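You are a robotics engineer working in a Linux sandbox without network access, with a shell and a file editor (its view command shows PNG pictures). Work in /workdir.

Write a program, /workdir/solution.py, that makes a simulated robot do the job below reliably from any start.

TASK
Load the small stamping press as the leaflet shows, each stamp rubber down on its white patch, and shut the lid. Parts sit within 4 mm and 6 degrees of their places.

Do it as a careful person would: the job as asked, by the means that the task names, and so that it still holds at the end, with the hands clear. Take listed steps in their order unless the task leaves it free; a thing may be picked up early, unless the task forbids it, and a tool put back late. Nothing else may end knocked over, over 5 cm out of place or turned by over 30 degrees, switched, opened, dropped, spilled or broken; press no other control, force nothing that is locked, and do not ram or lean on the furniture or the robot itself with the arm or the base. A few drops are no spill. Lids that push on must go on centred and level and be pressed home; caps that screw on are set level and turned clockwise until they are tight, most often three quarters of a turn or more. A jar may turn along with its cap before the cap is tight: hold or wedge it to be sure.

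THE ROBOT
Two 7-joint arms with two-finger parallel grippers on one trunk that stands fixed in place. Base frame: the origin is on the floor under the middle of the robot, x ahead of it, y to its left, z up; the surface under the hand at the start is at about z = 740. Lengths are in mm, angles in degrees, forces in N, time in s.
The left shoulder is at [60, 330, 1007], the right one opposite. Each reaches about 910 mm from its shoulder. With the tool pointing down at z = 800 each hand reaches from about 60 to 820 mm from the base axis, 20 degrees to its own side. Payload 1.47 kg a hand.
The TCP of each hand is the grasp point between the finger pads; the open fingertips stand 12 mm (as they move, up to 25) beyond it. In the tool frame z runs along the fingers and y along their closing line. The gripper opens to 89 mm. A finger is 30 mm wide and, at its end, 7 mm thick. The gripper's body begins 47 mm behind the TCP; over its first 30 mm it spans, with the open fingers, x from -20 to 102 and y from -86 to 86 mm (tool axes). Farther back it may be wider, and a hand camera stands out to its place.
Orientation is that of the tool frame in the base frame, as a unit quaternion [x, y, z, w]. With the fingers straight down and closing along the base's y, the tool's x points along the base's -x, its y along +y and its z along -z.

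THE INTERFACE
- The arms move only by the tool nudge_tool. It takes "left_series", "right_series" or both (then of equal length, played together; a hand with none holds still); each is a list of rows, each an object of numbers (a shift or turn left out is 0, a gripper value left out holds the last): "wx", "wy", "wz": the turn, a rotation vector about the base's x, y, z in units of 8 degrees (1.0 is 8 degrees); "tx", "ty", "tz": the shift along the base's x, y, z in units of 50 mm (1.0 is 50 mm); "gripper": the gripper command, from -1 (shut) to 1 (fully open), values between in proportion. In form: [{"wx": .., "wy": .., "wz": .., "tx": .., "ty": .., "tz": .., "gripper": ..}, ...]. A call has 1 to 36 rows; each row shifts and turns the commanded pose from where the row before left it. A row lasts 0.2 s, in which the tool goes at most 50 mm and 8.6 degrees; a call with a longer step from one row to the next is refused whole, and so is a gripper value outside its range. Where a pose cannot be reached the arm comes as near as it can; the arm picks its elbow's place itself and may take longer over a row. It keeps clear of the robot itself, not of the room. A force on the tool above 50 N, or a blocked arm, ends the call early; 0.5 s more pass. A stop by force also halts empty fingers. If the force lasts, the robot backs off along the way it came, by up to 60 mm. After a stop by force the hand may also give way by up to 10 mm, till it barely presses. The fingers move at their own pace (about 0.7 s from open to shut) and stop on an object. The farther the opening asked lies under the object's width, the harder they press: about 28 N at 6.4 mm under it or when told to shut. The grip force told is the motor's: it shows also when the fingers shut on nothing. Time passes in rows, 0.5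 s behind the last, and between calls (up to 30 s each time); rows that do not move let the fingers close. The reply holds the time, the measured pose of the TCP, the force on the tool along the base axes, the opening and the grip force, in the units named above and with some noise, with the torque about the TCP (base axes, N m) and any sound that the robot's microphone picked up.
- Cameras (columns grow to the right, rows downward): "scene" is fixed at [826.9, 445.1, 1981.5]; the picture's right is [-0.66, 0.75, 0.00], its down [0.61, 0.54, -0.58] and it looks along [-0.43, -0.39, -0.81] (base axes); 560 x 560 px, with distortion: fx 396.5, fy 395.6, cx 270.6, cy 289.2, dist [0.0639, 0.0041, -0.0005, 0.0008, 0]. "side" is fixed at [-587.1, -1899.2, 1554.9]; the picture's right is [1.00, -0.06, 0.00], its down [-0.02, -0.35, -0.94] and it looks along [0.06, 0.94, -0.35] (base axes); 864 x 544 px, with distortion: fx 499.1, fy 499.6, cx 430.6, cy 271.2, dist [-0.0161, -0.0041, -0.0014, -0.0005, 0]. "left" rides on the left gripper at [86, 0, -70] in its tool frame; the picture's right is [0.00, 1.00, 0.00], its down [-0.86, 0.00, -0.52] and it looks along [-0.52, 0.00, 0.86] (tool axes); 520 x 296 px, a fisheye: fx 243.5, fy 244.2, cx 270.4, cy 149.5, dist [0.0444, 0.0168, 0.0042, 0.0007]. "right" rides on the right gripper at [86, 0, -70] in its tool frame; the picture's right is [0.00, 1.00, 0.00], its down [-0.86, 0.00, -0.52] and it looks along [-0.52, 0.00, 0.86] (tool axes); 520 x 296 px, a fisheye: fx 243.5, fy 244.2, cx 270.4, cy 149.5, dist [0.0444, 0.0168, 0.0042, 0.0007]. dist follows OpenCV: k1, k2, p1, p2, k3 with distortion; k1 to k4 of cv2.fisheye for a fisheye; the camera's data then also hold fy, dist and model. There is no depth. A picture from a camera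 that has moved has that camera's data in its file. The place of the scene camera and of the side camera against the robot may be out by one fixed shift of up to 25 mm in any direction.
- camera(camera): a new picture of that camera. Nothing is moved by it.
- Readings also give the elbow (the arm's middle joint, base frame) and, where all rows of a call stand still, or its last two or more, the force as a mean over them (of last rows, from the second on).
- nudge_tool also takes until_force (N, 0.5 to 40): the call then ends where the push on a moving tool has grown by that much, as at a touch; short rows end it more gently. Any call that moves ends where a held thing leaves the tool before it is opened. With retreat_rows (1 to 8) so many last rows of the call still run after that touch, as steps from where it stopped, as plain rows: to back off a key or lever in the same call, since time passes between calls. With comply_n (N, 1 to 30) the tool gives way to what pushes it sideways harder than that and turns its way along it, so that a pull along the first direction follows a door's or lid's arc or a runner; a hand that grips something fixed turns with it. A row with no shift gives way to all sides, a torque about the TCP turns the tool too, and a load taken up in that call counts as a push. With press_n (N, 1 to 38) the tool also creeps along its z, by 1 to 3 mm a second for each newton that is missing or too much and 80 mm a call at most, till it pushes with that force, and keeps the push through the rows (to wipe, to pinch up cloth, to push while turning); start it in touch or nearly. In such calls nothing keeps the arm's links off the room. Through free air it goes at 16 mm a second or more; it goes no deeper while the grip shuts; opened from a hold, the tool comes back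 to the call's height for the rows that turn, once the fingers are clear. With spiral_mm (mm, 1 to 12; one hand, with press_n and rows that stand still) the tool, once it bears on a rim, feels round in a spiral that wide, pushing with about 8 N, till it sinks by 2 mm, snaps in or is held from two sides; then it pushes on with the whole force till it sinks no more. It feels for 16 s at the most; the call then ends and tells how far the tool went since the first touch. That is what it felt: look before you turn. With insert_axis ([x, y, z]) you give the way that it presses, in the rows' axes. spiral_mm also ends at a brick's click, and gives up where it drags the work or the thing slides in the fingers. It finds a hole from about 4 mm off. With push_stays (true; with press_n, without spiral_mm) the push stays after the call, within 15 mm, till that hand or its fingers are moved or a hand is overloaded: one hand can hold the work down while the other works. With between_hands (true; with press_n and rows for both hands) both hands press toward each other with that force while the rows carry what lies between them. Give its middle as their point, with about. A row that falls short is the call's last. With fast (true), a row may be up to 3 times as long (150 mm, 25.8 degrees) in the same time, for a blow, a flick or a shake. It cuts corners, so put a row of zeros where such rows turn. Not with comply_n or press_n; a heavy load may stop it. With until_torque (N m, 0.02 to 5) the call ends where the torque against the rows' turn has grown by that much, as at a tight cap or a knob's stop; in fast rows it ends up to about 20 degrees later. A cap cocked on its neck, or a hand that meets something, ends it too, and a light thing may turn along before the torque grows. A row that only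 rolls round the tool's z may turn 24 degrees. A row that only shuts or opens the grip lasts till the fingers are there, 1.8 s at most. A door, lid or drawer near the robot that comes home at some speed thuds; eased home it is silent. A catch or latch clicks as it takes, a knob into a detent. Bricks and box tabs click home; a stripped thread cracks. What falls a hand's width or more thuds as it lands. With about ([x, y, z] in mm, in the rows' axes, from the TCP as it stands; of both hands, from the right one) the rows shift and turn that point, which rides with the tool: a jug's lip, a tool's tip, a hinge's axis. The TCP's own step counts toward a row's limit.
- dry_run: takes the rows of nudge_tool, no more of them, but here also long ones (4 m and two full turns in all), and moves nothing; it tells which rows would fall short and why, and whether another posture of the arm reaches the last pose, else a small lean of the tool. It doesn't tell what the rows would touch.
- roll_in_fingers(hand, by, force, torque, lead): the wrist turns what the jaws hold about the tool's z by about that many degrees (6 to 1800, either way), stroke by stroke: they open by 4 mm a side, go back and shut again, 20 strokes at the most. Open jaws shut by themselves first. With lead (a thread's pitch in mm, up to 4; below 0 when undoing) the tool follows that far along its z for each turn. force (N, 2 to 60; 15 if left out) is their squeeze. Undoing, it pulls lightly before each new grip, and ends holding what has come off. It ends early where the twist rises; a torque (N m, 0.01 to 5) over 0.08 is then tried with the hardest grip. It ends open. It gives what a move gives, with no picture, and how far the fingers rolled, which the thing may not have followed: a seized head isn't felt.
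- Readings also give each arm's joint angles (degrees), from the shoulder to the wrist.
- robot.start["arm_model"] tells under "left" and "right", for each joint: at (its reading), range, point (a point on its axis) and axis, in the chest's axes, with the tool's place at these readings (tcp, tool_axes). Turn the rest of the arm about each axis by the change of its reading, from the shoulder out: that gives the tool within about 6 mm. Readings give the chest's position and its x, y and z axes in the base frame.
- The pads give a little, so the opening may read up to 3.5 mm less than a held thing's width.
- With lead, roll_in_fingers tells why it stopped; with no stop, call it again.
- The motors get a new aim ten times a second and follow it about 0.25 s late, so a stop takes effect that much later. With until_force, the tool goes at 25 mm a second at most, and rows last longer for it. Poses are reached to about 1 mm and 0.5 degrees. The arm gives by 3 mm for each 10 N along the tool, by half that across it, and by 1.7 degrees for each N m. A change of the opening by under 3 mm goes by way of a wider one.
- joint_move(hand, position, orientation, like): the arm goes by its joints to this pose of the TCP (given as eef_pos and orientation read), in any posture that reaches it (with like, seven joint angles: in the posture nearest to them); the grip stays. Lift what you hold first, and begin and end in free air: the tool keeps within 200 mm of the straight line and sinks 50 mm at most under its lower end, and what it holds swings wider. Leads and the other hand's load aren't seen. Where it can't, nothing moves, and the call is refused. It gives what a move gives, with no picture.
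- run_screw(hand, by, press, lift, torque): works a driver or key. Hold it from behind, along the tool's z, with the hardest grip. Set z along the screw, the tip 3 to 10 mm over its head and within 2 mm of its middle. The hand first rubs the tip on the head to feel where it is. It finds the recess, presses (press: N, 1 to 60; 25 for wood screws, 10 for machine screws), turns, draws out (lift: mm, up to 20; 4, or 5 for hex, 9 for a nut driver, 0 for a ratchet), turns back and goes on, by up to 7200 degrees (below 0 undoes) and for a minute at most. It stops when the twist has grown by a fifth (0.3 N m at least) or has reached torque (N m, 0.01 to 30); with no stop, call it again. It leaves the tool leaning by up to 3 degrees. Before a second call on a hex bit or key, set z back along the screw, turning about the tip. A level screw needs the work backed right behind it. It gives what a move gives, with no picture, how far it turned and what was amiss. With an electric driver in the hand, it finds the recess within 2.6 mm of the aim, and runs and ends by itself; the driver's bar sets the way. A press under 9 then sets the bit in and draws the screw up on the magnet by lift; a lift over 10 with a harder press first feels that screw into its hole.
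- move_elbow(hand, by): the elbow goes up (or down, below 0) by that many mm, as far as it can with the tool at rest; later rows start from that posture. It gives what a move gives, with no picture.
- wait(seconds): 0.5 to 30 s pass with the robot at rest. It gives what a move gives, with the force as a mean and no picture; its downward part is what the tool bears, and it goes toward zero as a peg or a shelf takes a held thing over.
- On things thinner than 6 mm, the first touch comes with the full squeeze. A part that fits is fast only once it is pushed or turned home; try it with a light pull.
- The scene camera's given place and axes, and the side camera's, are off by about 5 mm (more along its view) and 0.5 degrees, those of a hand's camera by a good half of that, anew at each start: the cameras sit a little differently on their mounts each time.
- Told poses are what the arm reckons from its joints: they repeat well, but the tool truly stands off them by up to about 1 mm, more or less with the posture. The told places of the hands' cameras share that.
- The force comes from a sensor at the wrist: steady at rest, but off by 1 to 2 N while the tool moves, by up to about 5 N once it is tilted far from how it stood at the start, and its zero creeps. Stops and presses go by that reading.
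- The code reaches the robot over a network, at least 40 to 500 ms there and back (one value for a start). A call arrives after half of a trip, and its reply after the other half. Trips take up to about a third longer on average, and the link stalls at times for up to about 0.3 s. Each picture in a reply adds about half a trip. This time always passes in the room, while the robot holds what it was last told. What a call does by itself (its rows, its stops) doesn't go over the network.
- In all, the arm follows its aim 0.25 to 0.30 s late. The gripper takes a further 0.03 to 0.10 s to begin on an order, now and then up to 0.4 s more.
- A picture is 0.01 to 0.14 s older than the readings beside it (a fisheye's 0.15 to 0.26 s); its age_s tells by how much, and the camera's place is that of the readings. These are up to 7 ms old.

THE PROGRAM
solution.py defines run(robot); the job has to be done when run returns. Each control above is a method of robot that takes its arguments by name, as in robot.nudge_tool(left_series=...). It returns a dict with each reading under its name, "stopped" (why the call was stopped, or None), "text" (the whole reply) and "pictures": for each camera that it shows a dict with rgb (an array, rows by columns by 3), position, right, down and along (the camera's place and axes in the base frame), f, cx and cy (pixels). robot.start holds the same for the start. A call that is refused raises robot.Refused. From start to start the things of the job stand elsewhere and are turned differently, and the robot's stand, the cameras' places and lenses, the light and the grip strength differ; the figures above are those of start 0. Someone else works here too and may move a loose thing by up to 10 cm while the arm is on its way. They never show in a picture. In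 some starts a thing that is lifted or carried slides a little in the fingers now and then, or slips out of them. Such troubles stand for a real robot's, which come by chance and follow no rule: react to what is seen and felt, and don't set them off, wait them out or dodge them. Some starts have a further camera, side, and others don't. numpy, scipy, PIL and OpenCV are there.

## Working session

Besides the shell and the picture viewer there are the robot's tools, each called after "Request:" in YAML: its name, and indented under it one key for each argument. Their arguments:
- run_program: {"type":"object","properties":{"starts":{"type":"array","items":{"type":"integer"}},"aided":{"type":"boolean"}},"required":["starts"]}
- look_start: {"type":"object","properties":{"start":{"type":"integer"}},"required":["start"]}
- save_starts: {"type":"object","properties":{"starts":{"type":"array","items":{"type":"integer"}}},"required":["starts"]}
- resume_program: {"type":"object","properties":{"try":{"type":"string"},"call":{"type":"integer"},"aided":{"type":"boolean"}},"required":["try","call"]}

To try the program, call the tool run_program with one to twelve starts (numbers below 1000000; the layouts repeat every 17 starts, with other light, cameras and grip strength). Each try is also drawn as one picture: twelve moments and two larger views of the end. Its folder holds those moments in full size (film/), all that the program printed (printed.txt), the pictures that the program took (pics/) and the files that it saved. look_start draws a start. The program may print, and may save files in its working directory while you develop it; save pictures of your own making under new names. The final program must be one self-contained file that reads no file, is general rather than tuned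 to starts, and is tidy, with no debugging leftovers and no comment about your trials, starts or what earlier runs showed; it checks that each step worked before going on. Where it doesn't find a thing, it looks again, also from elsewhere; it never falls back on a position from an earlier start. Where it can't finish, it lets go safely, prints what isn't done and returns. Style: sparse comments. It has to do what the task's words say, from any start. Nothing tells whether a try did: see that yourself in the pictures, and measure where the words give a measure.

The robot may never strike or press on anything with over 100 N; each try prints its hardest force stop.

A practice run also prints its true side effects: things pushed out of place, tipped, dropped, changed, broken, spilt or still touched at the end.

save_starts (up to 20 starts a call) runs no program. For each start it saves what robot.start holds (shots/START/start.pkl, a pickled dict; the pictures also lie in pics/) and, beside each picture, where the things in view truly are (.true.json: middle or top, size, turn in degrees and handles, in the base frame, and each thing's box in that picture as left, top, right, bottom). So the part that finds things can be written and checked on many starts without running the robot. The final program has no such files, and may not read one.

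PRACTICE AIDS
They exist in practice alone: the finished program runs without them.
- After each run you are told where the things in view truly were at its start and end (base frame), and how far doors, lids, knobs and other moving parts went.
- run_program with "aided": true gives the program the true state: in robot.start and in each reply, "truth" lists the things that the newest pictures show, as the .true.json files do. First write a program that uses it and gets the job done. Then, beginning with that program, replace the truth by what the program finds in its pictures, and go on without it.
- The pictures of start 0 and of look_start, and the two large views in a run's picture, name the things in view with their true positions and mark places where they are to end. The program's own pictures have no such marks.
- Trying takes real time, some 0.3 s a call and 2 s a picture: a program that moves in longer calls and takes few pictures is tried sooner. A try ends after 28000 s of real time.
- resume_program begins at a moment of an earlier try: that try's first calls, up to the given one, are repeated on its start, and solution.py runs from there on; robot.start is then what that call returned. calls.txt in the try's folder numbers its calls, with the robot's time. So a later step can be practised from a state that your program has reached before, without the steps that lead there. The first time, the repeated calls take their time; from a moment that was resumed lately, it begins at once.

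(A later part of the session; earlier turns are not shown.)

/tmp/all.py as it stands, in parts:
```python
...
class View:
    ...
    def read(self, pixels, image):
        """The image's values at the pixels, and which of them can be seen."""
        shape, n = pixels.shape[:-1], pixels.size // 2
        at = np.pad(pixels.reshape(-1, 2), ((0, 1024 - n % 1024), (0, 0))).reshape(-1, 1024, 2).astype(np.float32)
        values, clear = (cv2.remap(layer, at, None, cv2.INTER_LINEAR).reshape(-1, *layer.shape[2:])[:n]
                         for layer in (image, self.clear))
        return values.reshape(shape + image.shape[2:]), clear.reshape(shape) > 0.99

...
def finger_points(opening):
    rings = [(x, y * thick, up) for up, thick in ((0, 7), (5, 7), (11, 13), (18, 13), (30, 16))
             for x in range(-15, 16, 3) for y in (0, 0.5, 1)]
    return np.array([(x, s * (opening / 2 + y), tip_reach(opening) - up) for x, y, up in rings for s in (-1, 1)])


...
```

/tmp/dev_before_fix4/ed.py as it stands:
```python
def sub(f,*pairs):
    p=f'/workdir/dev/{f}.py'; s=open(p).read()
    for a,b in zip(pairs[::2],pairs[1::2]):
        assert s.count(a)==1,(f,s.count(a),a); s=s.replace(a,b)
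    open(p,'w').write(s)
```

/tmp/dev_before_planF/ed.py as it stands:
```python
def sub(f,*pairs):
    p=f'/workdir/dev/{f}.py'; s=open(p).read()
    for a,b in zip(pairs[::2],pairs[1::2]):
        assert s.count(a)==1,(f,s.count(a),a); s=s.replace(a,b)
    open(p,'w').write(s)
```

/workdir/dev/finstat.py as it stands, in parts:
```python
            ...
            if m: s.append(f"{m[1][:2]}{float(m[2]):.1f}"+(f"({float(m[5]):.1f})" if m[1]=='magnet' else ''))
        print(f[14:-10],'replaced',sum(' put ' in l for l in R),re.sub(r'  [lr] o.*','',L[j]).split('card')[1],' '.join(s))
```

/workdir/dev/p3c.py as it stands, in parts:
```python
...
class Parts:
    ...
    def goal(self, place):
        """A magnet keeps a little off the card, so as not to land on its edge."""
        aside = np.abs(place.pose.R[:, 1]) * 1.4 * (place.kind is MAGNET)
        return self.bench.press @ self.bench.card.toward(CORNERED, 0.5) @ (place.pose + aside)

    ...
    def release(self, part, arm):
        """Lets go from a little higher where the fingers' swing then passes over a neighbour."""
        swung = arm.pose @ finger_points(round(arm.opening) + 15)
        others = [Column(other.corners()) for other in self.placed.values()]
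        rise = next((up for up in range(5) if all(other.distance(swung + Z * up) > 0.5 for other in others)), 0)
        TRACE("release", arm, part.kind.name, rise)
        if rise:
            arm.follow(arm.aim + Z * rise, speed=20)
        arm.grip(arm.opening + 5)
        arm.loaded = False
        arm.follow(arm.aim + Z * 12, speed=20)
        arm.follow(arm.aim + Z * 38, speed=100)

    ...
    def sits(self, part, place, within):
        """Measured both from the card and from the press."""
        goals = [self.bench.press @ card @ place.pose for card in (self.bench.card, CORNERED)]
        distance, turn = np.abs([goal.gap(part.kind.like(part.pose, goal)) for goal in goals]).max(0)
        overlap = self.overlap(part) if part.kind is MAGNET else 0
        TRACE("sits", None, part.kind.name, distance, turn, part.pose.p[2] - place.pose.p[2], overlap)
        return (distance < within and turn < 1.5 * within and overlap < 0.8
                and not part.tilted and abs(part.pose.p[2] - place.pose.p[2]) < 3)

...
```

```bash
cd /workdir && sed -n 150,215p dev/p2c.py
```

```text
    @staticmethod
    def doubt(views, pose):
        """How far the upright faces of a magnet on its side differ from teal top and bare metal underside."""
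        total = 0.0
        for view in views:
            sight = unit(view.camera().p - pose.p) @ pose.R[:, 2]
            if abs(pose.R[2, 1]) > 0.7 and abs(sight) > 0.15:
                hue, _ = view.sample(pose @ plane((0, 0), (16, 2), 2, 4 * np.sign(sight)), view.hue)
                total += np.sign(sight) * (ramp(hue[..., 0], -0.3, 0.0).mean() - 0.5) * 0.2
        return total


def heart_shape():
    t = np.arange(0, 360, 6)
    return 0.69 * np.c_[16 * sin(t) ** 3, 13 * cos(t) - 5 * cos(2 * t) - 2 * cos(3 * t) - cos(4 * t)] + (0, 1.7)


def star_shape(*radii):
    t = 90 + np.arange(0, 360, 72 // len(radii))
    return np.c_[cos(t), sin(t)] * np.tile(radii, 5)[:, None]


def thank_you():
    stems = [(-27.2, -4.7, 3), (-22.5, -4.7, 4.7), (-18.6, -4.7, 1.4), (-15.8, -4.4, -1.6), (-12.2, -4.7, 1.2),
             (-8.4, -4.7, 1.9), (-4.5, -4.7, 1.4), (-0.8, -4.7, 4.7), (16.7, -3.6, 0.8), (20.3, -3.6, 0.8),
             (23.7, -4.2, 1.9), (27.7, -4.7, 1.9)]
    strokes = [(-28.5, 1.4, -25, 1.4, 0.9), (-22, 1, -19, 1.4, 1), (-16, 1.3, -12.5, 1.5, 0.9),
               (-16, -1.4, -12, -1.1, 0.8), (-16, -4.4, -12, -4.2, 0.8), (-8, 1, -5, 1.4, 1), (0, -1.6, 3.5, 1.7, 0.9),
               (1.2, -1.2, 4, -4.7, 1.7), (9.6, 1.9, 12.3, -4.2, 1.7), (14.6, 1.9, 11, -6.8, 0.9),
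               (17, 1.5, 20, 1.5, 0.9), (17, -4.3, 20, -4.3, 0.9), (24, -4.3, 27, -3.8, 1)]
    return [bar(x, low, x, high, 1.8) for x, low, high in stems] + [bar(*s) for s in strokes]


STAR = Stamp("star", star_shape(16), range(18, 180, 36), 72, (110, 55, 140), [star_shape(14.1, 6.3)])
BUTTERFLY = Stamp("butterfly", mirrored((16.9, 13), (17, 2), (11, -13)), (90,), 360, (55, 90, 165),
                  [ellipse(s * x, y, r, r) for s in (-1, 1) for x, y, r in ((7.4, 4.6, 6.8), (5.6, -4.9, 5.1))])
DAISY = Stamp("daisy", ellipse(0, 0, 20, 20), range(0, 180, 30), 45, (195, 120, 35),
              [ellipse(11.7 * cos(t), 11.7 * sin(t), 6.3, 4.2, t) for t in range(0, 360, 45)] + [ellipse(0, 0, 9, 9)],
              [np.r_[ellipse(0, 0, 5.6, 5.6)[[*range(36), 0]], ellipse(0, 0, 4.1, 4.1)[[*range(36), 0]]]])
GREETING = Stamp("greeting", mirrored((33, 9), (33, -9)), (90,), 360, (35, 35, 35), thank_you())
LEAF = Stamp("leaf", mirrored((0, 20), (7, 12), (10, 0), (7, -12), (0, -20)), (14, 166), 180, (55, 115, 55),
             [ellipse(0, 0, 7.5, 17.4)], [bar(0, -18, 0, 18, 1), bar(-8, 0, 8, 0, 0.8)])
HEART = Stamp("heart", mirrored((8, 12.5), (13, 6.3), (10.7, -2.8), (0, -12.5)), (90,), 360, (185, 45, 75),
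              [heart_shape()])
MAGNET = Magnet("a magnet", mirrored((20, 6), (20, -6)), (90, 0), 180)


def crossing(views, points):
    """Where the lines of sight to the points come nearest each other, and how near."""
    eyes = [view.camera().p for view in views]
    across = [np.eye(3) - np.outer(d, d) for d in (unit(point - eye) for point, eye in zip(points, eyes))]
    middle = np.linalg.solve(sum(across), sum(a @ eye for a, eye in zip(across, eyes)))
    return middle, 2 * np.linalg.norm(across[0] @ (middle - eyes[0]))


def locate(views, kind, guess, radius):
    """The part's full pose from two close views, or None."""
    pairs = []
    for (s, a), (t, b) in itertools.product(*(kind.spot(view, guess.p, radius, True)[:4] for view in views)):
        top, gap = crossing(views, [a.p + 4 * Z, b.p + 4 * Z])
        if gap < 7 and TABLE - 6 < top[2] < TABLE + 40 and abs(wrap(a.yaw - b.yaw, min(kind.symmetry, 180))) < 25:
            pairs.append((s + t - np.linalg.norm(top - guess.p) / 100, Pose(top - 4 * Z, (a if s > t else b).R)))
    for _, pose in sorted(pairs, key=lambda f: -f[0])[:3]:
        starts = [pose @ Pose(np.zeros(3), rot(Z, turn)) for turn in ((0, 180) if kind is GREETING else (0,))]
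        starts += [pose @ Pose(vec(0, np.sign(roll) * 1.5, -2), rot(X, roll)) for roll in kind.rolls if roll]
        freedom = 5, 5, 6, {MAGNET: 1, GREETING: 2.5}.get(kind, 10), 12, 10
```

```bash
cd /workdir && grep -n "tip_gap" dev/p2c.py; cat runs/081_start*/trace.txt runs/07[12]_start*/trace.txt | grep " release " | sed 's/^[0-9]* release //; s/  [lr] o.*//' | sort | uniq -c
```

```text
41:    least_match, least_fit, rolls, tip_gap = 0.55, 0.55, (0,), 2.0
123:    least_match, rolls, tip_gap = 0.5, (0, 90, -90), 3.0
    222 a magnet 0
      1 a magnet 3
      2 a magnet 4
     19 the butterfly stamp 0
      3 the butterfly stamp 1
      1 the butterfly stamp 2
      5 the butterfly stamp 3
     11 the butterfly stamp 4
     38 the daisy stamp 0
     37 the greeting stamp 0
     34 the heart stamp 0
     34 the leaf stamp 0
     34 the star stamp 0
      2 the star stamp 1
```

```bash
cd /workdir && python3 - <<'E'
exec(open('dev/ed.py').read())
sub('p3c','finger_points(round(arm.opening) + 15)','finger_points(round(arm.opening) + 18)',
'for up in range(5) if','for up in range(6) if',
'* 1.4 * (place','* 1.5 * (place',
'''        """Measured both from the card and from the press."""
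''','''        """Measured both from the card and from the press. The card is placed less surely once stamps cover it."""
''',
'''        return (distance < within and turn < 1.5 * within and overlap < 0.8
''','''        return (distance < within and turn < 1.5 * within and overlap < (1.8 if len(self.placed) > 4 else 0.1)
''')
E
sed -n '/def sits/,/def check/p' dev/p3c.py; sh mk.sh dev/x3.py
```

```text
    def sits(self, part, place, within):
        """Measured both from the card and from the press. The card is placed less surely once stamps cover it."""
        goals = [self.bench.press @ card @ place.pose for card in (self.bench.card, CORNERED)]
        distance, turn = np.abs([goal.gap(part.kind.like(part.pose, goal)) for goal in goals]).max(0)
        overlap = self.overlap(part) if part.kind is MAGNET else 0
        TRACE("sits", None, part.kind.name, distance, turn, part.pose.p[2] - place.pose.p[2], overlap)
        return (distance < within and turn < 1.5 * within and overlap < (1.8 if len(self.placed) > 4 else 0.1)
                and not part.tilted and abs(part.pose.p[2] - place.pose.p[2]) < 3)

    def check(self, view, part, place, within):
```

Request:
run_program:
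  starts: [293,298,299,500,501,502,503,504,505,506,507,508]
  aided: true

```text
start 293: the program ran to its end; ended at 1003 s after 583 calls; force stops 0; side effects: none; picture: runs/082_start293/film.png
truly, at the start (base frame, mm): small stamping press middle [579.0, -95.0, 749.0], turned 160.0 degrees; daisy rubber stamp middle [745.0, 262.0, 752.0], turned 90.0 degrees; butterfly rubber stamp middle [745.0, 198.0, 752.0], turned 90.0 degrees; star rubber stamp middle [746.0, 134.0, 752.0], turned 90.0 degrees; leaf rubber stamp middle [678.0, 270.0, 752.0], turned 90.0 degrees; heart rubber stamp middle [677.0, 222.0, 752.0], turned 90.0 degrees; greeting rubber stamp middle [678.0, 148.0, 752.0], turned 90.0 degrees; teal magnet middle [490.0, 216.0, 744.0], turned -36.0 degrees; teal magnet middle [818.0, 175.0, 744.0], turned -98.0 degrees; teal magnet middle [596.0, 347.0, 744.0], turned -79.0 degrees; teal magnet middle [520.0, 339.0, 744.0], turned -15.0 degrees; lilac card panel middle [698.0, -392.0, 803.0], turned -96.0 degrees; magnetic grid sheet middle [693.0, -432.0, 820.0], turned -96.0 degrees; thick foam pad middle [689.0, -472.0, 820.0], turned 84.0 degrees; small press lid middle [400.0, -31.0, 760.0], turned to 178.0 degrees (shut 0.0, open 178.0); stamp board middle [660.0, 200.0, 744.0], turned -90.0 degrees
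truly, at the end (base frame, mm): small stamping press middle [579.0, -95.0, 749.0], turned 160.0 degrees; daisy rubber stamp middle [611.0, -133.0, 754.0], turned -20.0 degrees; butterfly rubber stamp middle [559.0, -128.0, 754.0], turned -34.0 degrees; star rubber stamp middle [574.0, -81.0, 754.0], turned -19.0 degrees; leaf rubber stamp middle [644.0, -83.0, 754.0], turned 1.0 degrees; heart rubber stamp middle [611.0, -71.0, 754.0], turned -20.0 degrees; greeting rubber stamp middle [624.0, -31.0, 754.0], turned -19.0 degrees; teal magnet middle [549.0, -159.0, 753.0], turned -19.0 degrees; teal magnet middle [599.0, -178.0, 753.0], turned 161.0 degrees; teal magnet middle [560.0, -22.0, 753.0], turned -109.0 degrees; teal magnet middle [529.0, -109.0, 753.0], turned 71.0 degrees; lilac card panel middle [605.0, -86.0, 750.0], turned 160.0 degrees; magnetic grid sheet middle [582.0, -97.0, 749.0], turned 160.0 degrees; thick foam pad middle [582.0, -97.0, 746.0], turned 160.0 degrees; small press lid middle [583.0, -97.0, 761.0], turned to -0.2 degrees (shut 0.0, open 178.0); press leaflet middle [911.0, -90.0, 873.0], turned -88.0 degrees
truly, parts that move: small press lid turns from 0 (shut) to 178 (open) degrees: 178 at the start, -0.2 to 178 on the way, -0.2 at the end
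The press is loaded and shut.
fo0.9 gr0.9 li0.9 te2.9 te1.4 te3.0 te0.8 st1.3 bu0.6 da1.0 gr2.2 le1.3 he1.1 lid[-0.2]

start 298: the program ran to its end; ended at 920 s after 567 calls; force stops 0; side effects: none; picture: runs/082_start298/film.png
truly, at the start (base frame, mm): small stamping press middle [555.0, 66.0, 749.0], turned -73.0 degrees; daisy rubber stamp middle [745.0, 412.0, 752.0], turned 90.0 degrees; butterfly rubber stamp middle [745.0, 348.0, 752.0], turned 90.0 degrees; star rubber stamp middle [746.0, 284.0, 752.0], turned 90.0 degrees; leaf rubber stamp middle [678.0, 420.0, 752.0], turned 90.0 degrees; heart rubber stamp middle [677.0, 372.0, 752.0], turned 90.0 degrees; greeting rubber stamp middle [678.0, 298.0, 752.0], turned 90.0 degrees; teal magnet middle [444.0, 241.0, 744.0], turned -154.0 degrees; teal magnet middle [683.0, 504.0, 744.0], turned 54.0 degrees; teal magnet middle [831.0, 427.0, 744.0], turned 144.0 degrees; teal magnet middle [530.0, 455.0, 750.0], turned 128.0 degrees; lilac card panel middle [638.0, -250.0, 803.0], turned -89.0 degrees; magnetic grid sheet middle [639.0, -290.0, 820.0], turned 91.0 degrees; thick foam pad middle [640.0, -330.0, 820.0], turned 92.0 degrees; small press lid middle [611.0, -115.0, 760.0], turned to 178.0 degrees (shut 0.0, open 178.0); stamp board middle [660.0, 350.0, 744.0], turned -90.0 degrees
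truly, at the end (base frame, mm): small stamping press middle [555.0, 66.0, 749.0], turned -73.0 degrees; daisy rubber stamp middle [564.0, 114.0, 754.0], turned 108.0 degrees; butterfly rubber stamp middle [593.0, 70.0, 754.0], turned 93.0 degrees; star rubber stamp middle [545.0, 52.0, 754.0], turned 108.0 degrees; leaf rubber stamp middle [505.0, 110.0, 754.0], turned 128.0 degrees; heart rubber stamp middle [515.0, 77.0, 754.0], turned 108.0 degrees; greeting rubber stamp middle [476.0, 61.0, 754.0], turned 107.0 degrees; teal magnet middle [508.0, 7.0, 753.0], turned -162.0 degrees; teal magnet middle [624.0, 80.0, 753.0], turned 107.0 degrees; teal magnet middle [608.0, 132.0, 753.0], turned 108.0 degrees; teal magnet middle [594.0, 34.0, 753.0], turned -162.0 degrees; lilac card panel middle [532.0, 81.0, 750.0], turned -73.0 degrees; magnetic grid sheet middle [554.0, 70.0, 749.0], turned -73.0 degrees; thick foam pad middle [553.0, 70.0, 746.0], turned -73.0 degrees; small press lid middle [553.0, 70.0, 761.0], turned to -0.2 degrees (shut 0.0, open 178.0); stamp board middle [660.0, 350.0, 744.0], turned -90.0 degrees
truly, parts that move: small press lid turns from 0 (shut) to 178 (open) degrees: 178 at the start, -0.2 to 178 on the way, -0.2 at the end
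The press is loaded and shut.
fo1.2 gr0.7 li0.6 te1.3 te1.1 te1.0 te1.0 st1.2 bu0.5 da1.5 gr0.8 le0.8 he0.7 lid[-0.2]

start 299: the program ran to its end; ended at 1385 s after 817 calls; force stops 0; side effects: none; picture: runs/082_start299/film.png
truly, at the start (base frame, mm): small stamping press middle [406.0, 0.0, 749.0], turned 79.0 degrees; daisy rubber stamp middle [695.0, 412.0, 752.0], turned 90.0 degrees; butterfly rubber stamp middle [695.0, 348.0, 752.0], turned 90.0 degrees; star rubber stamp middle [696.0, 284.0, 752.0], turned 90.0 degrees; leaf rubber stamp middle [628.0, 420.0, 752.0], turned 90.0 degrees; heart rubber stamp middle [627.0, 372.0, 752.0], turned 90.0 degrees; greeting rubber stamp middle [628.0, 298.0, 752.0], turned 90.0 degrees; teal magnet middle [446.0, 206.0, 744.0], turned -30.0 degrees; teal magnet middle [755.0, 360.0, 744.0], turned -135.0 degrees; teal magnet middle [460.0, 282.0, 744.0], turned -84.0 degrees; teal magnet middle [384.0, 310.0, 744.0], turned 97.0 degrees; lilac card panel middle [579.0, -231.0, 803.0], turned -114.0 degrees; magnetic grid sheet middle [562.0, -268.0, 820.0], turned -114.0 degrees; thick foam pad middle [546.0, -304.0, 820.0], turned 66.0 degrees; stamp board middle [610.0, 350.0, 744.0], turned -90.0 degrees; small press lid middle [441.0, 187.0, 760.0], turned to 178.0 degrees (shut 0.0, open 178.0)
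truly, at the end (base frame, mm): small stamping press middle [406.0, 0.0, 749.0], turned 80.0 degrees; daisy rubber stamp middle [376.0, -37.0, 754.0], turned -100.0 degrees; butterfly rubber stamp middle [372.0, 16.0, 754.0], turned -115.0 degrees; star rubber stamp middle [421.0, 8.0, 754.0], turned -100.0 degrees; leaf rubber stamp middle [430.0, -61.0, 754.0], turned -80.0 degrees; heart rubber stamp middle [437.0, -28.0, 754.0], turned -101.0 degrees; greeting rubber stamp middle [478.0, -31.0, 754.0], turned -100.0 degrees; teal magnet middle [339.0, 20.0, 753.0], turned -100.0 degrees; teal magnet middle [329.0, -34.0, 753.0], turned -100.0 degrees; teal magnet middle [476.0, 32.0, 753.0], turned -10.0 degrees; teal magnet middle [388.0, 47.0, 753.0], turned -10.0 degrees; lilac card panel middle [420.0, -23.0, 750.0], turned 80.0 degrees; magnetic grid sheet middle [405.0, -4.0, 749.0], turned 80.0 degrees; thick foam pad middle [405.0, -2.0, 746.0], turned 80.0 degrees; small press lid middle [405.0, -4.0, 761.0], turned to -0.2 degrees (shut 0.0, open 178.0); sheet holder middle [562.0, -268.0, 756.0], turned -114.0 degrees
truly, parts that move: small press lid turns from 0 (shut) to 178 (open) degrees: 178 at the start, -0.2 to 178 on the way, -0.2 at the end
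The press is loaded and shut.
fo1.5 gr0.7 li1.4 te0.9/t2 te0.6 te1.8 te2.4 st1.0 bu2.1 da2.1 gr1.6 le1.1 he1.3 lid[-0.2] 419miss

start 500: the program ran to its end; ended at 1640 s after 1084 calls; force stops 0; side effects: none; picture: runs/082_start500/film.png
truly, at the start (base frame, mm): small stamping press middle [608.0, -35.0, 749.0], turned 171.0 degrees; daisy rubber stamp middle [695.0, 412.0, 752.0], turned 90.0 degrees; butterfly rubber stamp middle [695.0, 348.0, 752.0], turned 90.0 degrees; star rubber stamp middle [696.0, 284.0, 752.0], turned 90.0 degrees; leaf rubber stamp middle [628.0, 420.0, 752.0], turned 90.0 degrees; heart rubber stamp middle [627.0, 372.0, 752.0], turned 90.0 degrees; greeting rubber stamp middle [628.0, 298.0, 752.0], turned 90.0 degrees; teal magnet middle [525.0, 260.0, 752.0], turned -170.0 degrees; teal magnet middle [384.0, 363.0, 744.0], turned -1.0 degrees; teal magnet middle [450.0, 225.0, 744.0], turned 91.0 degrees; teal magnet middle [452.0, 85.0, 744.0], turned 56.0 degrees; lilac card panel middle [598.0, -253.0, 803.0], turned -77.0 degrees; magnetic grid sheet middle [607.0, -292.0, 820.0], turned -77.0 degrees; thick foam pad middle [615.0, -331.0, 820.0], turned 103.0 degrees; small press lid middle [421.0, -5.0, 760.0], turned to 178.0 degrees (shut 0.0, open 178.0); teal napkin middle [616.0, 612.0, 762.0], its own corners [[526.0, 676.0, 783.0], [540.0, 547.0, 744.0], [699.0, 554.0, 744.0], [674.0, 673.0, 744.0]], 29% lying open
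truly, at the end (base frame, mm): small stamping press middle [608.0, -36.0, 749.0], turned 172.0 degrees; daisy rubber stamp middle [646.0, -67.0, 754.0], turned -8.0 degrees; butterfly rubber stamp middle [594.0, -72.0, 754.0], turned -23.0 degrees; star rubber stamp middle [600.0, -23.0, 754.0], turned -8.0 degrees; leaf rubber stamp middle [668.0, -12.0, 754.0], turned 12.0 degrees; heart rubber stamp middle [635.0, -7.0, 754.0], turned -8.0 degrees; greeting rubber stamp middle [638.0, 35.0, 754.0], turned -8.0 degrees; teal magnet middle [643.0, -114.0, 753.0], turned 172.0 degrees; teal magnet middle [589.0, -106.0, 753.0], turned -8.0 degrees; teal magnet middle [560.0, -58.0, 753.0], turned 82.0 degrees; teal magnet middle [575.0, 32.0, 753.0], turned 82.0 degrees; lilac card panel middle [631.0, -22.0, 750.0], turned 171.0 degrees; magnetic grid sheet middle [611.0, -38.0, 749.0], turned 172.0 degrees; thick foam pad middle [610.0, -37.0, 746.0], turned 172.0 degrees; small press lid middle [612.0, -37.0, 761.0], turned to -0.2 degrees (shut 0.0, open 178.0); press leaflet middle [860.0, 79.0, 873.0], turned -89.0 degrees
truly, parts that move: small press lid turns from 0 (shut) to 178 (open) degrees: 178 at the start, -0.3 to 178 on the way, -0.2 at the end
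The press is loaded and shut.
fo1.5 gr1.6 li1.1 te3.6 te3.3 te3.3 te1.0 st1.1 bu0.9 da1.5 gr1.8 le1.8 he1.8 lid[-0.2] 213miss 452miss

start 501: the program ran to its end; ended at 1436 s after 1169 calls; force stops 0; side effects: none; picture: runs/082_start501/film.png
truly, at the start (base frame, mm): small stamping press middle [524.0, -30.0, 749.0], turned 114.0 degrees; daisy rubber stamp middle [695.0, 362.0, 752.0], turned 90.0 degrees; butterfly rubber stamp middle [695.0, 298.0, 752.0], turned 90.0 degrees; star rubber stamp middle [696.0, 234.0, 752.0], turned 90.0 degrees; leaf rubber stamp middle [628.0, 370.0, 752.0], turned 90.0 degrees; heart rubber stamp middle [627.0, 322.0, 752.0], turned 90.0 degrees; greeting rubber stamp middle [628.0, 248.0, 752.0], turned 90.0 degrees; teal magnet middle [761.0, 440.0, 744.0], turned 138.0 degrees; teal magnet middle [723.0, 46.0, 744.0], turned -56.0 degrees; teal magnet middle [721.0, 110.0, 744.0], turned 83.0 degrees; teal magnet middle [678.0, 143.0, 744.0], turned 109.0 degrees; lilac card panel middle [578.0, -309.0, 803.0], turned -95.0 degrees; magnetic grid sheet middle [574.0, -349.0, 820.0], turned -95.0 degrees; thick foam pad middle [570.0, -389.0, 820.0], turned 85.0 degrees; small press lid middle [446.0, 143.0, 760.0], turned to 178.0 degrees (shut 0.0, open 178.0); stamp board middle [610.0, 300.0, 744.0], turned -90.0 degrees
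truly, at the end (base frame, mm): small stamping press middle [520.0, -33.0, 749.0], turned 116.0 degrees; daisy rubber stamp middle [695.0, 362.0, 752.0], turned 90.0 degrees; butterfly rubber stamp middle [695.0, 298.0, 752.0], turned 90.0 degrees; star rubber stamp middle [696.0, 234.0, 752.0], turned 90.0 degrees; leaf rubber stamp middle [628.0, 370.0, 752.0], turned 90.0 degrees; heart rubber stamp middle [627.0, 322.0, 752.0], turned 90.0 degrees; greeting rubber stamp middle [628.0, 248.0, 752.0], turned 90.0 degrees; teal magnet middle [559.0, 36.0, 753.0], turned -154.0 degrees; teal magnet middle [475.0, -1.0, 753.0], turned 26.0 degrees; teal magnet middle [472.0, -109.0, 753.0], turned 116.0 degrees; teal magnet middle [448.0, -59.0, 753.0], turned 116.0 degrees; lilac card panel middle [545.0, -47.0, 754.0], turned 117.0 degrees; magnetic grid sheet middle [520.0, -36.0, 749.0], turned 116.0 degrees; thick foam pad middle [521.0, -36.0, 746.0], turned 116.0 degrees; small press lid middle [438.0, 138.0, 760.0], turned to 178.0 degrees (shut 0.0, open 178.0); stamp board middle [610.0, 300.0, 744.0], turned -90.0 degrees
truly, parts that move: small press lid turns from 0 (shut) to 178 (open) degrees: 178 at the start, 178 to 178 on the way, 178 at the end
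Not done: magnets, stamps, shutting the lid (a magnet cannot be brought to its place).
fo0.5 gr1.5 li4.7/t4 te7.1 te7.2 te6.8 te4.4 st303.8/y154 bu400.7/y169 da479.0/y154 gr267.3/y154 le442.7/y134 he366.5/y154 lid[178.0] 690lost 694miss

start 502: the program ran to its end; ended at 942 s after 655 calls; force stops 0; side effects: none; picture: runs/082_start502/film.png
truly, at the start (base frame, mm): small stamping press middle [555.0, 65.0, 749.0], turned -73.0 degrees; daisy rubber stamp middle [745.0, 412.0, 752.0], turned 90.0 degrees; butterfly rubber stamp middle [745.0, 348.0, 752.0], turned 90.0 degrees; star rubber stamp middle [747.0, 284.0, 752.0], turned 90.0 degrees; leaf rubber stamp middle [678.0, 420.0, 752.0], turned 90.0 degrees; heart rubber stamp middle [678.0, 372.0, 752.0], turned 90.0 degrees; greeting rubber stamp middle [678.0, 298.0, 752.0], turned 90.0 degrees; teal magnet middle [444.0, 241.0, 744.0], turned -154.0 degrees; teal magnet middle [684.0, 503.0, 744.0], turned 54.0 degrees; teal magnet middle [831.0, 427.0, 744.0], turned 143.0 degrees; teal magnet middle [530.0, 455.0, 750.0], turned 128.0 degrees; lilac card panel middle [638.0, -250.0, 803.0], turned -89.0 degrees; magnetic grid sheet middle [639.0, -290.0, 820.0], turned 91.0 degrees; thick foam pad middle [640.0, -330.0, 820.0], turned 92.0 degrees; stamp board middle [660.0, 350.0, 744.0], turned -90.0 degrees; small press lid middle [611.0, -116.0, 760.0], turned to 178.0 degrees (shut 0.0, open 178.0)
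truly, at the end (base frame, mm): small stamping press middle [555.0, 65.0, 749.0], turned -73.0 degrees; daisy rubber stamp middle [566.0, 114.0, 754.0], turned 107.0 degrees; butterfly rubber stamp middle [593.0, 68.0, 754.0], turned 92.0 degrees; star rubber stamp middle [545.0, 51.0, 754.0], turned 106.0 degrees; leaf rubber stamp middle [507.0, 109.0, 754.0], turned 127.0 degrees; heart rubber stamp middle [516.0, 77.0, 754.0], turned 107.0 degrees; greeting rubber stamp middle [477.0, 62.0, 754.0], turned 107.0 degrees; teal magnet middle [506.0, 5.0, 753.0], turned -163.0 degrees; teal magnet middle [593.0, 32.0, 753.0], turned 17.0 degrees; teal magnet middle [608.0, 131.0, 753.0], turned 107.0 degrees; teal magnet middle [624.0, 78.0, 753.0], turned 107.0 degrees; lilac card panel middle [532.0, 80.0, 750.0], turned -73.0 degrees; magnetic grid sheet middle [554.0, 69.0, 749.0], turned -73.0 degrees; thick foam pad middle [553.0, 68.0, 746.0], turned -73.0 degrees; small press lid middle [553.0, 70.0, 761.0], turned to -0.2 degrees (shut 0.0, open 178.0); stamp board middle [660.0, 350.0, 744.0], turned -90.0 degrees
truly, parts that move: small press lid turns from 0 (shut) to 178 (open) degrees: 178 at the start, -0.2 to 178 on the way, -0.2 at the end
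The press is loaded and shut.
fo1.0 gr0.7 li0.6 te1.0 te0.9 te1.2 te2.2 st1.1 bu0.4 da0.6 gr0.9 le1.0 he0.7 lid[-0.2]

start 503: the program ran to its end; ended at 1193 s after 729 calls; force stops 0; side effects: none; picture: runs/082_start503/film.png
truly, at the start (base frame, mm): small stamping press middle [406.0, 0.0, 749.0], turned 79.0 degrees; daisy rubber stamp middle [695.0, 412.0, 752.0], turned 90.0 degrees; butterfly rubber stamp middle [695.0, 348.0, 752.0], turned 90.0 degrees; star rubber stamp middle [696.0, 284.0, 752.0], turned 90.0 degrees; leaf rubber stamp middle [628.0, 420.0, 752.0], turned 90.0 degrees; heart rubber stamp middle [627.0, 372.0, 752.0], turned 90.0 degrees; greeting rubber stamp middle [628.0, 298.0, 752.0], turned 90.0 degrees; teal magnet middle [446.0, 206.0, 744.0], turned -30.0 degrees; teal magnet middle [755.0, 360.0, 744.0], turned -135.0 degrees; teal magnet middle [460.0, 282.0, 744.0], turned -84.0 degrees; teal magnet middle [384.0, 310.0, 744.0], turned 97.0 degrees; lilac card panel middle [579.0, -231.0, 803.0], turned -114.0 degrees; magnetic grid sheet middle [562.0, -268.0, 820.0], turned -114.0 degrees; thick foam pad middle [546.0, -304.0, 820.0], turned 66.0 degrees; small press lid middle [441.0, 187.0, 760.0], turned to 178.0 degrees (shut 0.0, open 178.0); sheet holder middle [562.0, -268.0, 756.0], turned -114.0 degrees
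truly, at the end (base frame, mm): small stamping press middle [407.0, 1.0, 749.0], turned 80.0 degrees; daisy rubber stamp middle [375.0, -39.0, 754.0], turned -100.0 degrees; butterfly rubber stamp middle [372.0, 15.0, 754.0], turned -114.0 degrees; star rubber stamp middle [420.0, 8.0, 754.0], turned -100.0 degrees; leaf rubber stamp middle [430.0, -60.0, 754.0], turned -79.0 degrees; heart rubber stamp middle [438.0, -28.0, 754.0], turned -103.0 degrees; greeting rubber stamp middle [478.0, -31.0, 754.0], turned -99.0 degrees; teal magnet middle [387.0, 47.0, 753.0], turned -9.0 degrees; teal magnet middle [328.0, -34.0, 753.0], turned -100.0 degrees; teal magnet middle [475.0, 32.0, 753.0], turned -9.0 degrees; teal magnet middle [338.0, 20.0, 753.0], turned 81.0 degrees; lilac card panel middle [421.0, -23.0, 750.0], turned 80.0 degrees; magnetic grid sheet middle [405.0, -3.0, 749.0], turned 80.0 degrees; thick foam pad middle [406.0, -2.0, 746.0], turned 80.0 degrees; small press lid middle [406.0, -4.0, 761.0], turned to -0.2 degrees (shut 0.0, open 178.0); sheet holder middle [563.0, -267.0, 756.0], turned -114.0 degrees
truly, parts that move: small press lid turns from 0 (shut) to 178 (open) degrees: 178 at the start, -0.2 to 178 on the way, -0.2 at the end
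The press is loaded and shut.
fo0.6 gr1.5 li0.3 te3.3 te2.2 te0.7 te1.0 st1.4 bu0.6 da1.6 gr1.3 le1.4 he1.6/y-4 lid[-0.2] 404miss

start 504: the program ran to its end; ended at 1124 s after 629 calls; force stops 0; side effects: none; picture: runs/082_start504/film.png
truly, at the start (base frame, mm): small stamping press middle [587.0, -175.0, 749.0], turned 165.0 degrees; daisy rubber stamp middle [695.0, 312.0, 752.0], turned 90.0 degrees; butterfly rubber stamp middle [695.0, 248.0, 752.0], turned 90.0 degrees; star rubber stamp middle [696.0, 184.0, 752.0], turned 90.0 degrees; leaf rubber stamp middle [628.0, 320.0, 752.0], turned 90.0 degrees; heart rubber stamp middle [627.0, 272.0, 752.0], turned 90.0 degrees; greeting rubber stamp middle [628.0, 198.0, 752.0], turned 90.0 degrees; teal magnet middle [493.0, 320.0, 752.0], turned 131.0 degrees; teal magnet middle [452.0, 63.0, 744.0], turned 148.0 degrees; teal magnet middle [643.0, 127.0, 748.0], turned 57.0 degrees; teal magnet middle [766.0, 303.0, 744.0], turned -90.0 degrees; lilac card panel middle [616.0, -370.0, 803.0], turned -98.0 degrees; magnetic grid sheet middle [610.0, -410.0, 820.0], turned -98.0 degrees; thick foam pad middle [605.0, -449.0, 820.0], turned 82.0 degrees; small press lid middle [404.0, -126.0, 760.0], turned to 178.0 degrees (shut 0.0, open 178.0); stamp board middle [610.0, 250.0, 744.0], turned -90.0 degrees
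truly, at the end (base frame, mm): small stamping press middle [587.0, -175.0, 749.0], turned 165.0 degrees; daisy rubber stamp middle [623.0, -210.0, 754.0], turned -15.0 degrees; butterfly rubber stamp middle [569.0, -209.0, 754.0], turned -30.0 degrees; star rubber stamp middle [581.0, -160.0, 754.0], turned -14.0 degrees; leaf rubber stamp middle [650.0, -156.0, 754.0], turned 5.0 degrees; heart rubber stamp middle [618.0, -148.0, 754.0], turned -15.0 degrees; greeting rubber stamp middle [625.0, -107.0, 754.0], turned -15.0 degrees; teal magnet middle [615.0, -255.0, 753.0], turned 165.0 degrees; teal magnet middle [562.0, -105.0, 753.0], turned 75.0 degrees; teal magnet middle [540.0, -191.0, 753.0], turned 75.0 degrees; teal magnet middle [560.0, -241.0, 753.0], turned -15.0 degrees; lilac card panel middle [612.0, -164.0, 750.0], turned 165.0 degrees; magnetic grid sheet middle [590.0, -177.0, 749.0], turned 165.0 degrees; thick foam pad middle [590.0, -176.0, 746.0], turned 165.0 degrees; small press lid middle [591.0, -177.0, 761.0], turned to -0.2 degrees (shut 0.0, open 178.0); sheet holder middle [610.0, -410.0, 756.0], turned -98.0 degrees
truly, parts that move: small press lid turns from 0 (shut) to 178 (open) degrees: 178 at the start, -0.2 to 178 on the way, -0.2 at the end
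The press is loaded and shut.
fo0.4 gr1.1 li0.8 te1.0 te2.1 te1.0 te2.3 st0.3 bu0.6 da0.7 gr0.9 le1.4 he0.5 lid[-0.2]

start 505: the program ran to its end; ended at 1017 s after 666 calls; force stops 0; side effects: none; picture: runs/082_start505/film.png
truly, at the start (base frame, mm): small stamping press middle [604.0, -25.0, 749.0], turned 148.0 degrees; daisy rubber stamp middle [745.0, 362.0, 752.0], turned 90.0 degrees; butterfly rubber stamp middle [745.0, 298.0, 752.0], turned 90.0 degrees; star rubber stamp middle [747.0, 234.0, 752.0], turned 90.0 degrees; leaf rubber stamp middle [678.0, 370.0, 752.0], turned 90.0 degrees; heart rubber stamp middle [678.0, 322.0, 752.0], turned 90.0 degrees; greeting rubber stamp middle [678.0, 248.0, 752.0], turned 90.0 degrees; teal magnet middle [685.0, 167.0, 744.0], turned -113.0 degrees; teal magnet middle [825.0, 398.0, 744.0], turned 10.0 degrees; teal magnet middle [524.0, 368.0, 749.0], turned -140.0 degrees; teal magnet middle [395.0, 282.0, 744.0], turned -171.0 degrees; lilac card panel middle [666.0, -291.0, 803.0], turned -81.0 degrees; magnetic grid sheet middle [672.0, -331.0, 820.0], turned -81.0 degrees; thick foam pad middle [678.0, -370.0, 820.0], turned 99.0 degrees; small press lid middle [443.0, 76.0, 760.0], turned to 178.0 degrees (shut 0.0, open 178.0); stamp board middle [660.0, 300.0, 744.0], turned -90.0 degrees
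truly, at the end (base frame, mm): small stamping press middle [604.0, -25.0, 749.0], turned 148.0 degrees; daisy rubber stamp middle [628.0, -69.0, 754.0], turned -32.0 degrees; butterfly rubber stamp middle [577.0, -54.0, 754.0], turned -46.0 degrees; star rubber stamp middle [602.0, -9.0, 754.0], turned -31.0 degrees; leaf rubber stamp middle [668.0, -27.0, 754.0], turned -12.0 degrees; heart rubber stamp middle [640.0, -8.0, 754.0], turned -32.0 degrees; greeting rubber stamp middle [659.0, 28.0, 754.0], turned -32.0 degrees; teal magnet middle [607.0, -110.0, 753.0], turned -31.0 degrees; teal magnet middle [601.0, 51.0, 753.0], turned 58.0 degrees; teal magnet middle [553.0, -24.0, 753.0], turned 58.0 degrees; teal magnet middle [559.0, -80.0, 753.0], turned 148.0 degrees; lilac card panel middle [631.0, -22.0, 750.0], turned 148.0 degrees; magnetic grid sheet middle [606.0, -27.0, 749.0], turned 148.0 degrees; thick foam pad middle [607.0, -28.0, 746.0], turned 148.0 degrees; small press lid middle [608.0, -28.0, 761.0], turned to -0.2 degrees (shut 0.0, open 178.0); press leaflet middle [908.0, -41.0, 873.0], turned -88.0 degrees
truly, parts that move: small press lid turns from 0 (shut) to 178 (open) degrees: 178 at the start, -0.2 to 178 on the way, -0.2 at the end
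The press is loaded and shut.
fo1.1 gr1.0 li1.2 te1.6 te2.2 te2.5 te1.3 st0.5 bu1.7 da0.5 gr2.3 le2.2 he1.2 lid[-0.2] 273miss 570miss

start 506: the program ran to its end; ended at 1207 s after 652 calls; force stops 0; side effects: none; picture: runs/082_start506/film.png
truly, at the start (base frame, mm): small stamping press middle [589.0, -37.0, 749.0], turned 122.0 degrees; daisy rubber stamp middle [695.0, 362.0, 752.0], turned 90.0 degrees; butterfly rubber stamp middle [695.0, 298.0, 752.0], turned 90.0 degrees; star rubber stamp middle [696.0, 234.0, 752.0], turned 90.0 degrees; leaf rubber stamp middle [628.0, 370.0, 752.0], turned 90.0 degrees; heart rubber stamp middle [627.0, 322.0, 752.0], turned 90.0 degrees; greeting rubber stamp middle [628.0, 248.0, 752.0], turned 90.0 degrees; teal magnet middle [706.0, 423.0, 746.0], turned -171.0 degrees; teal magnet middle [385.0, 242.0, 744.0], turned -19.0 degrees; teal magnet middle [475.0, 304.0, 744.0], turned -86.0 degrees; teal magnet middle [606.0, 445.0, 744.0], turned 50.0 degrees; lilac card panel middle [646.0, -293.0, 803.0], turned -102.0 degrees; magnetic grid sheet middle [637.0, -332.0, 820.0], turned -102.0 degrees; thick foam pad middle [629.0, -372.0, 820.0], turned 78.0 degrees; small press lid middle [488.0, 124.0, 760.0], turned to 178.0 degrees (shut 0.0, open 178.0); sheet holder middle [637.0, -332.0, 756.0], turned -102.0 degrees
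truly, at the end (base frame, mm): small stamping press middle [588.0, -37.0, 749.0], turned 122.0 degrees; daisy rubber stamp middle [591.0, -87.0, 754.0], turned -57.0 degrees; butterfly rubber stamp middle [553.0, -49.0, 754.0], turned -72.0 degrees; star rubber stamp middle [594.0, -22.0, 754.0], turned -57.0 degrees; leaf rubber stamp middle [648.0, -67.0, 754.0], turned -37.0 degrees; heart rubber stamp middle [630.0, -37.0, 754.0], turned -57.0 degrees; greeting rubber stamp middle [663.0, -14.0, 754.0], turned -57.0 degrees; teal magnet middle [619.0, 34.0, 753.0], turned -147.0 degrees; teal magnet middle [526.0, -69.0, 753.0], turned -58.0 degrees; teal magnet middle [543.0, -16.0, 753.0], turned -147.0 degrees; teal magnet middle [554.0, -114.0, 753.0], turned 123.0 degrees; lilac card panel middle [615.0, -45.0, 750.0], turned 122.0 degrees; magnetic grid sheet middle [590.0, -40.0, 749.0], turned 122.0 degrees; thick foam pad middle [589.0, -39.0, 746.0], turned 122.0 degrees; small press lid middle [591.0, -41.0, 761.0], turned to -0.2 degrees (shut 0.0, open 178.0); press leaflet middle [852.0, 1.0, 873.0], turned -89.0 degrees
truly, parts that move: small press lid turns from 0 (shut) to 178 (open) degrees: 178 at the start, -0.2 to 178 on the way, -0.2 at the end
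The press is loaded and shut.
fo1.3 gr0.1 li0.3 te2.0 te0.8 te1.0 te2.1 st0.7 bu1.8 da0.5 gr2.4 le1.2 he1.1 lid[-0.2] 575miss 596miss

start 507: the program ran to its end; ended at 1383 s after 787 calls; force stops 0; side effects: none; picture: runs/082_start507/film.png
truly, at the start (base frame, mm): small stamping press middle [517.0, -57.0, 749.0], turned 106.0 degrees; daisy rubber stamp middle [695.0, 362.0, 752.0], turned 90.0 degrees; butterfly rubber stamp middle [695.0, 298.0, 752.0], turned 90.0 degrees; star rubber stamp middle [696.0, 234.0, 752.0], turned 90.0 degrees; leaf rubber stamp middle [628.0, 370.0, 752.0], turned 90.0 degrees; heart rubber stamp middle [627.0, 322.0, 752.0], turned 90.0 degrees; greeting rubber stamp middle [628.0, 248.0, 752.0], turned 90.0 degrees; teal magnet middle [432.0, 222.0, 744.0], turned 162.0 degrees; teal magnet middle [757.0, 316.0, 744.0], turned -126.0 degrees; teal magnet middle [552.0, 287.0, 752.0], turned -168.0 degrees; teal magnet middle [489.0, 284.0, 752.0], turned 50.0 degrees; lilac card panel middle [579.0, -277.0, 803.0], turned -90.0 degrees; magnetic grid sheet middle [578.0, -317.0, 820.0], turned -90.0 degrees; thick foam pad middle [578.0, -357.0, 820.0], turned 90.0 degrees; small press lid middle [464.0, 125.0, 760.0], turned to 178.0 degrees (shut 0.0, open 178.0); sheet holder middle [578.0, -317.0, 756.0], turned -90.0 degrees
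truly, at the end (base frame, mm): small stamping press middle [516.0, -57.0, 749.0], turned 106.0 degrees; daisy rubber stamp middle [505.0, -105.0, 754.0], turned -74.0 degrees; butterfly rubber stamp middle [479.0, -61.0, 754.0], turned -88.0 degrees; star rubber stamp middle [525.0, -44.0, 754.0], turned -74.0 degrees; leaf rubber stamp middle [565.0, -102.0, 754.0], turned -53.0 degrees; heart rubber stamp middle [556.0, -69.0, 754.0], turned -74.0 degrees; greeting rubber stamp middle [594.0, -53.0, 754.0], turned -74.0 degrees; teal magnet middle [565.0, 2.0, 753.0], turned -164.0 degrees; teal magnet middle [462.0, -122.0, 753.0], turned -74.0 degrees; teal magnet middle [478.0, -24.0, 753.0], turned -164.0 degrees; teal magnet middle [447.0, -71.0, 753.0], turned 106.0 degrees; lilac card panel middle [539.0, -72.0, 750.0], turned 106.0 degrees; magnetic grid sheet middle [517.0, -60.0, 749.0], turned 106.0 degrees; thick foam pad middle [517.0, -61.0, 746.0], turned 106.0 degrees; small press lid middle [518.0, -61.0, 761.0], turned to -0.2 degrees (shut 0.0, open 178.0); sheet holder middle [578.0, -317.0, 756.0], turned -90.0 degrees
truly, parts that move: small press lid turns from 0 (shut) to 178 (open) degrees: 178 at the start, -0.2 to 178 on the way, -0.2 at the end
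The press is loaded and shut.
fo0.6 gr0.4 li0.7 te1.2 te1.9 te0.9 te1.5 st0.6 bu1.5 da0.6 gr1.3 le0.6 he0.9 lid[-0.2] 415miss 662miss

start 508: the program ran to its end; ended at 1575 s after 821 calls; force stops 0; side effects: none; picture: runs/082_start508/film.png
truly, at the start (base frame, mm): small stamping press middle [562.0, -157.0, 749.0], turned 82.0 degrees; daisy rubber stamp middle [695.0, 262.0, 752.0], turned 90.0 degrees; butterfly rubber stamp middle [695.0, 198.0, 752.0], turned 90.0 degrees; star rubber stamp middle [696.0, 134.0, 752.0], turned 90.0 degrees; leaf rubber stamp middle [628.0, 270.0, 752.0], turned 90.0 degrees; heart rubber stamp middle [627.0, 222.0, 752.0], turned 90.0 degrees; greeting rubber stamp middle [628.0, 148.0, 752.0], turned 90.0 degrees; teal magnet middle [801.0, 213.0, 744.0], turned -4.0 degrees; teal magnet middle [538.0, 250.0, 752.0], turned -36.0 degrees; teal magnet middle [698.0, 320.0, 749.0], turned -60.0 degrees; teal magnet middle [467.0, 241.0, 746.0], turned -100.0 degrees; lilac card panel middle [596.0, -393.0, 803.0], turned -81.0 degrees; magnetic grid sheet middle [602.0, -433.0, 820.0], turned -81.0 degrees; thick foam pad middle [608.0, -472.0, 820.0], turned 99.0 degrees; small press lid middle [589.0, 31.0, 760.0], turned to 178.0 degrees (shut 0.0, open 178.0); stamp board middle [610.0, 200.0, 744.0], turned -90.0 degrees
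truly, at the end (base frame, mm): small stamping press middle [562.0, -157.0, 749.0], turned 82.0 degrees; daisy rubber stamp middle [532.0, -196.0, 754.0], turned -98.0 degrees; butterfly rubber stamp middle [527.0, -144.0, 754.0], turned -113.0 degrees; star rubber stamp middle [576.0, -149.0, 754.0], turned -97.0 degrees; leaf rubber stamp middle [588.0, -217.0, 754.0], turned -78.0 degrees; heart rubber stamp middle [594.0, -183.0, 754.0], turned -97.0 degrees; greeting rubber stamp middle [635.0, -188.0, 754.0], turned -98.0 degrees; teal magnet middle [542.0, -112.0, 753.0], turned -8.0 degrees; teal magnet middle [494.0, -140.0, 753.0], turned -97.0 degrees; teal magnet middle [487.0, -194.0, 753.0], turned -97.0 degrees; teal magnet middle [630.0, -123.0, 753.0], turned 172.0 degrees; lilac card panel middle [577.0, -180.0, 750.0], turned 82.0 degrees; magnetic grid sheet middle [561.0, -161.0, 749.0], turned 82.0 degrees; thick foam pad middle [561.0, -159.0, 746.0], turned 82.0 degrees; small press lid middle [561.0, -161.0, 761.0], turned to -0.2 degrees (shut 0.0, open 178.0); sheet holder middle [602.0, -433.0, 756.0], turned -81.0 degrees
truly, parts that move: small press lid turns from 0 (shut) to 178 (open) degrees: 178 at the start, -0.2 to 178 on the way, -0.2 at the end
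The press is loaded and shut.
fo1.6 gr0.7 li0.7 te0.8 te0.8 te1.2 te1.5 st0.3 bu0.9 da0.7 gr1.6 le0.8 he1.4 lid[-0.2] 462lost 467miss 696lost 700miss
```

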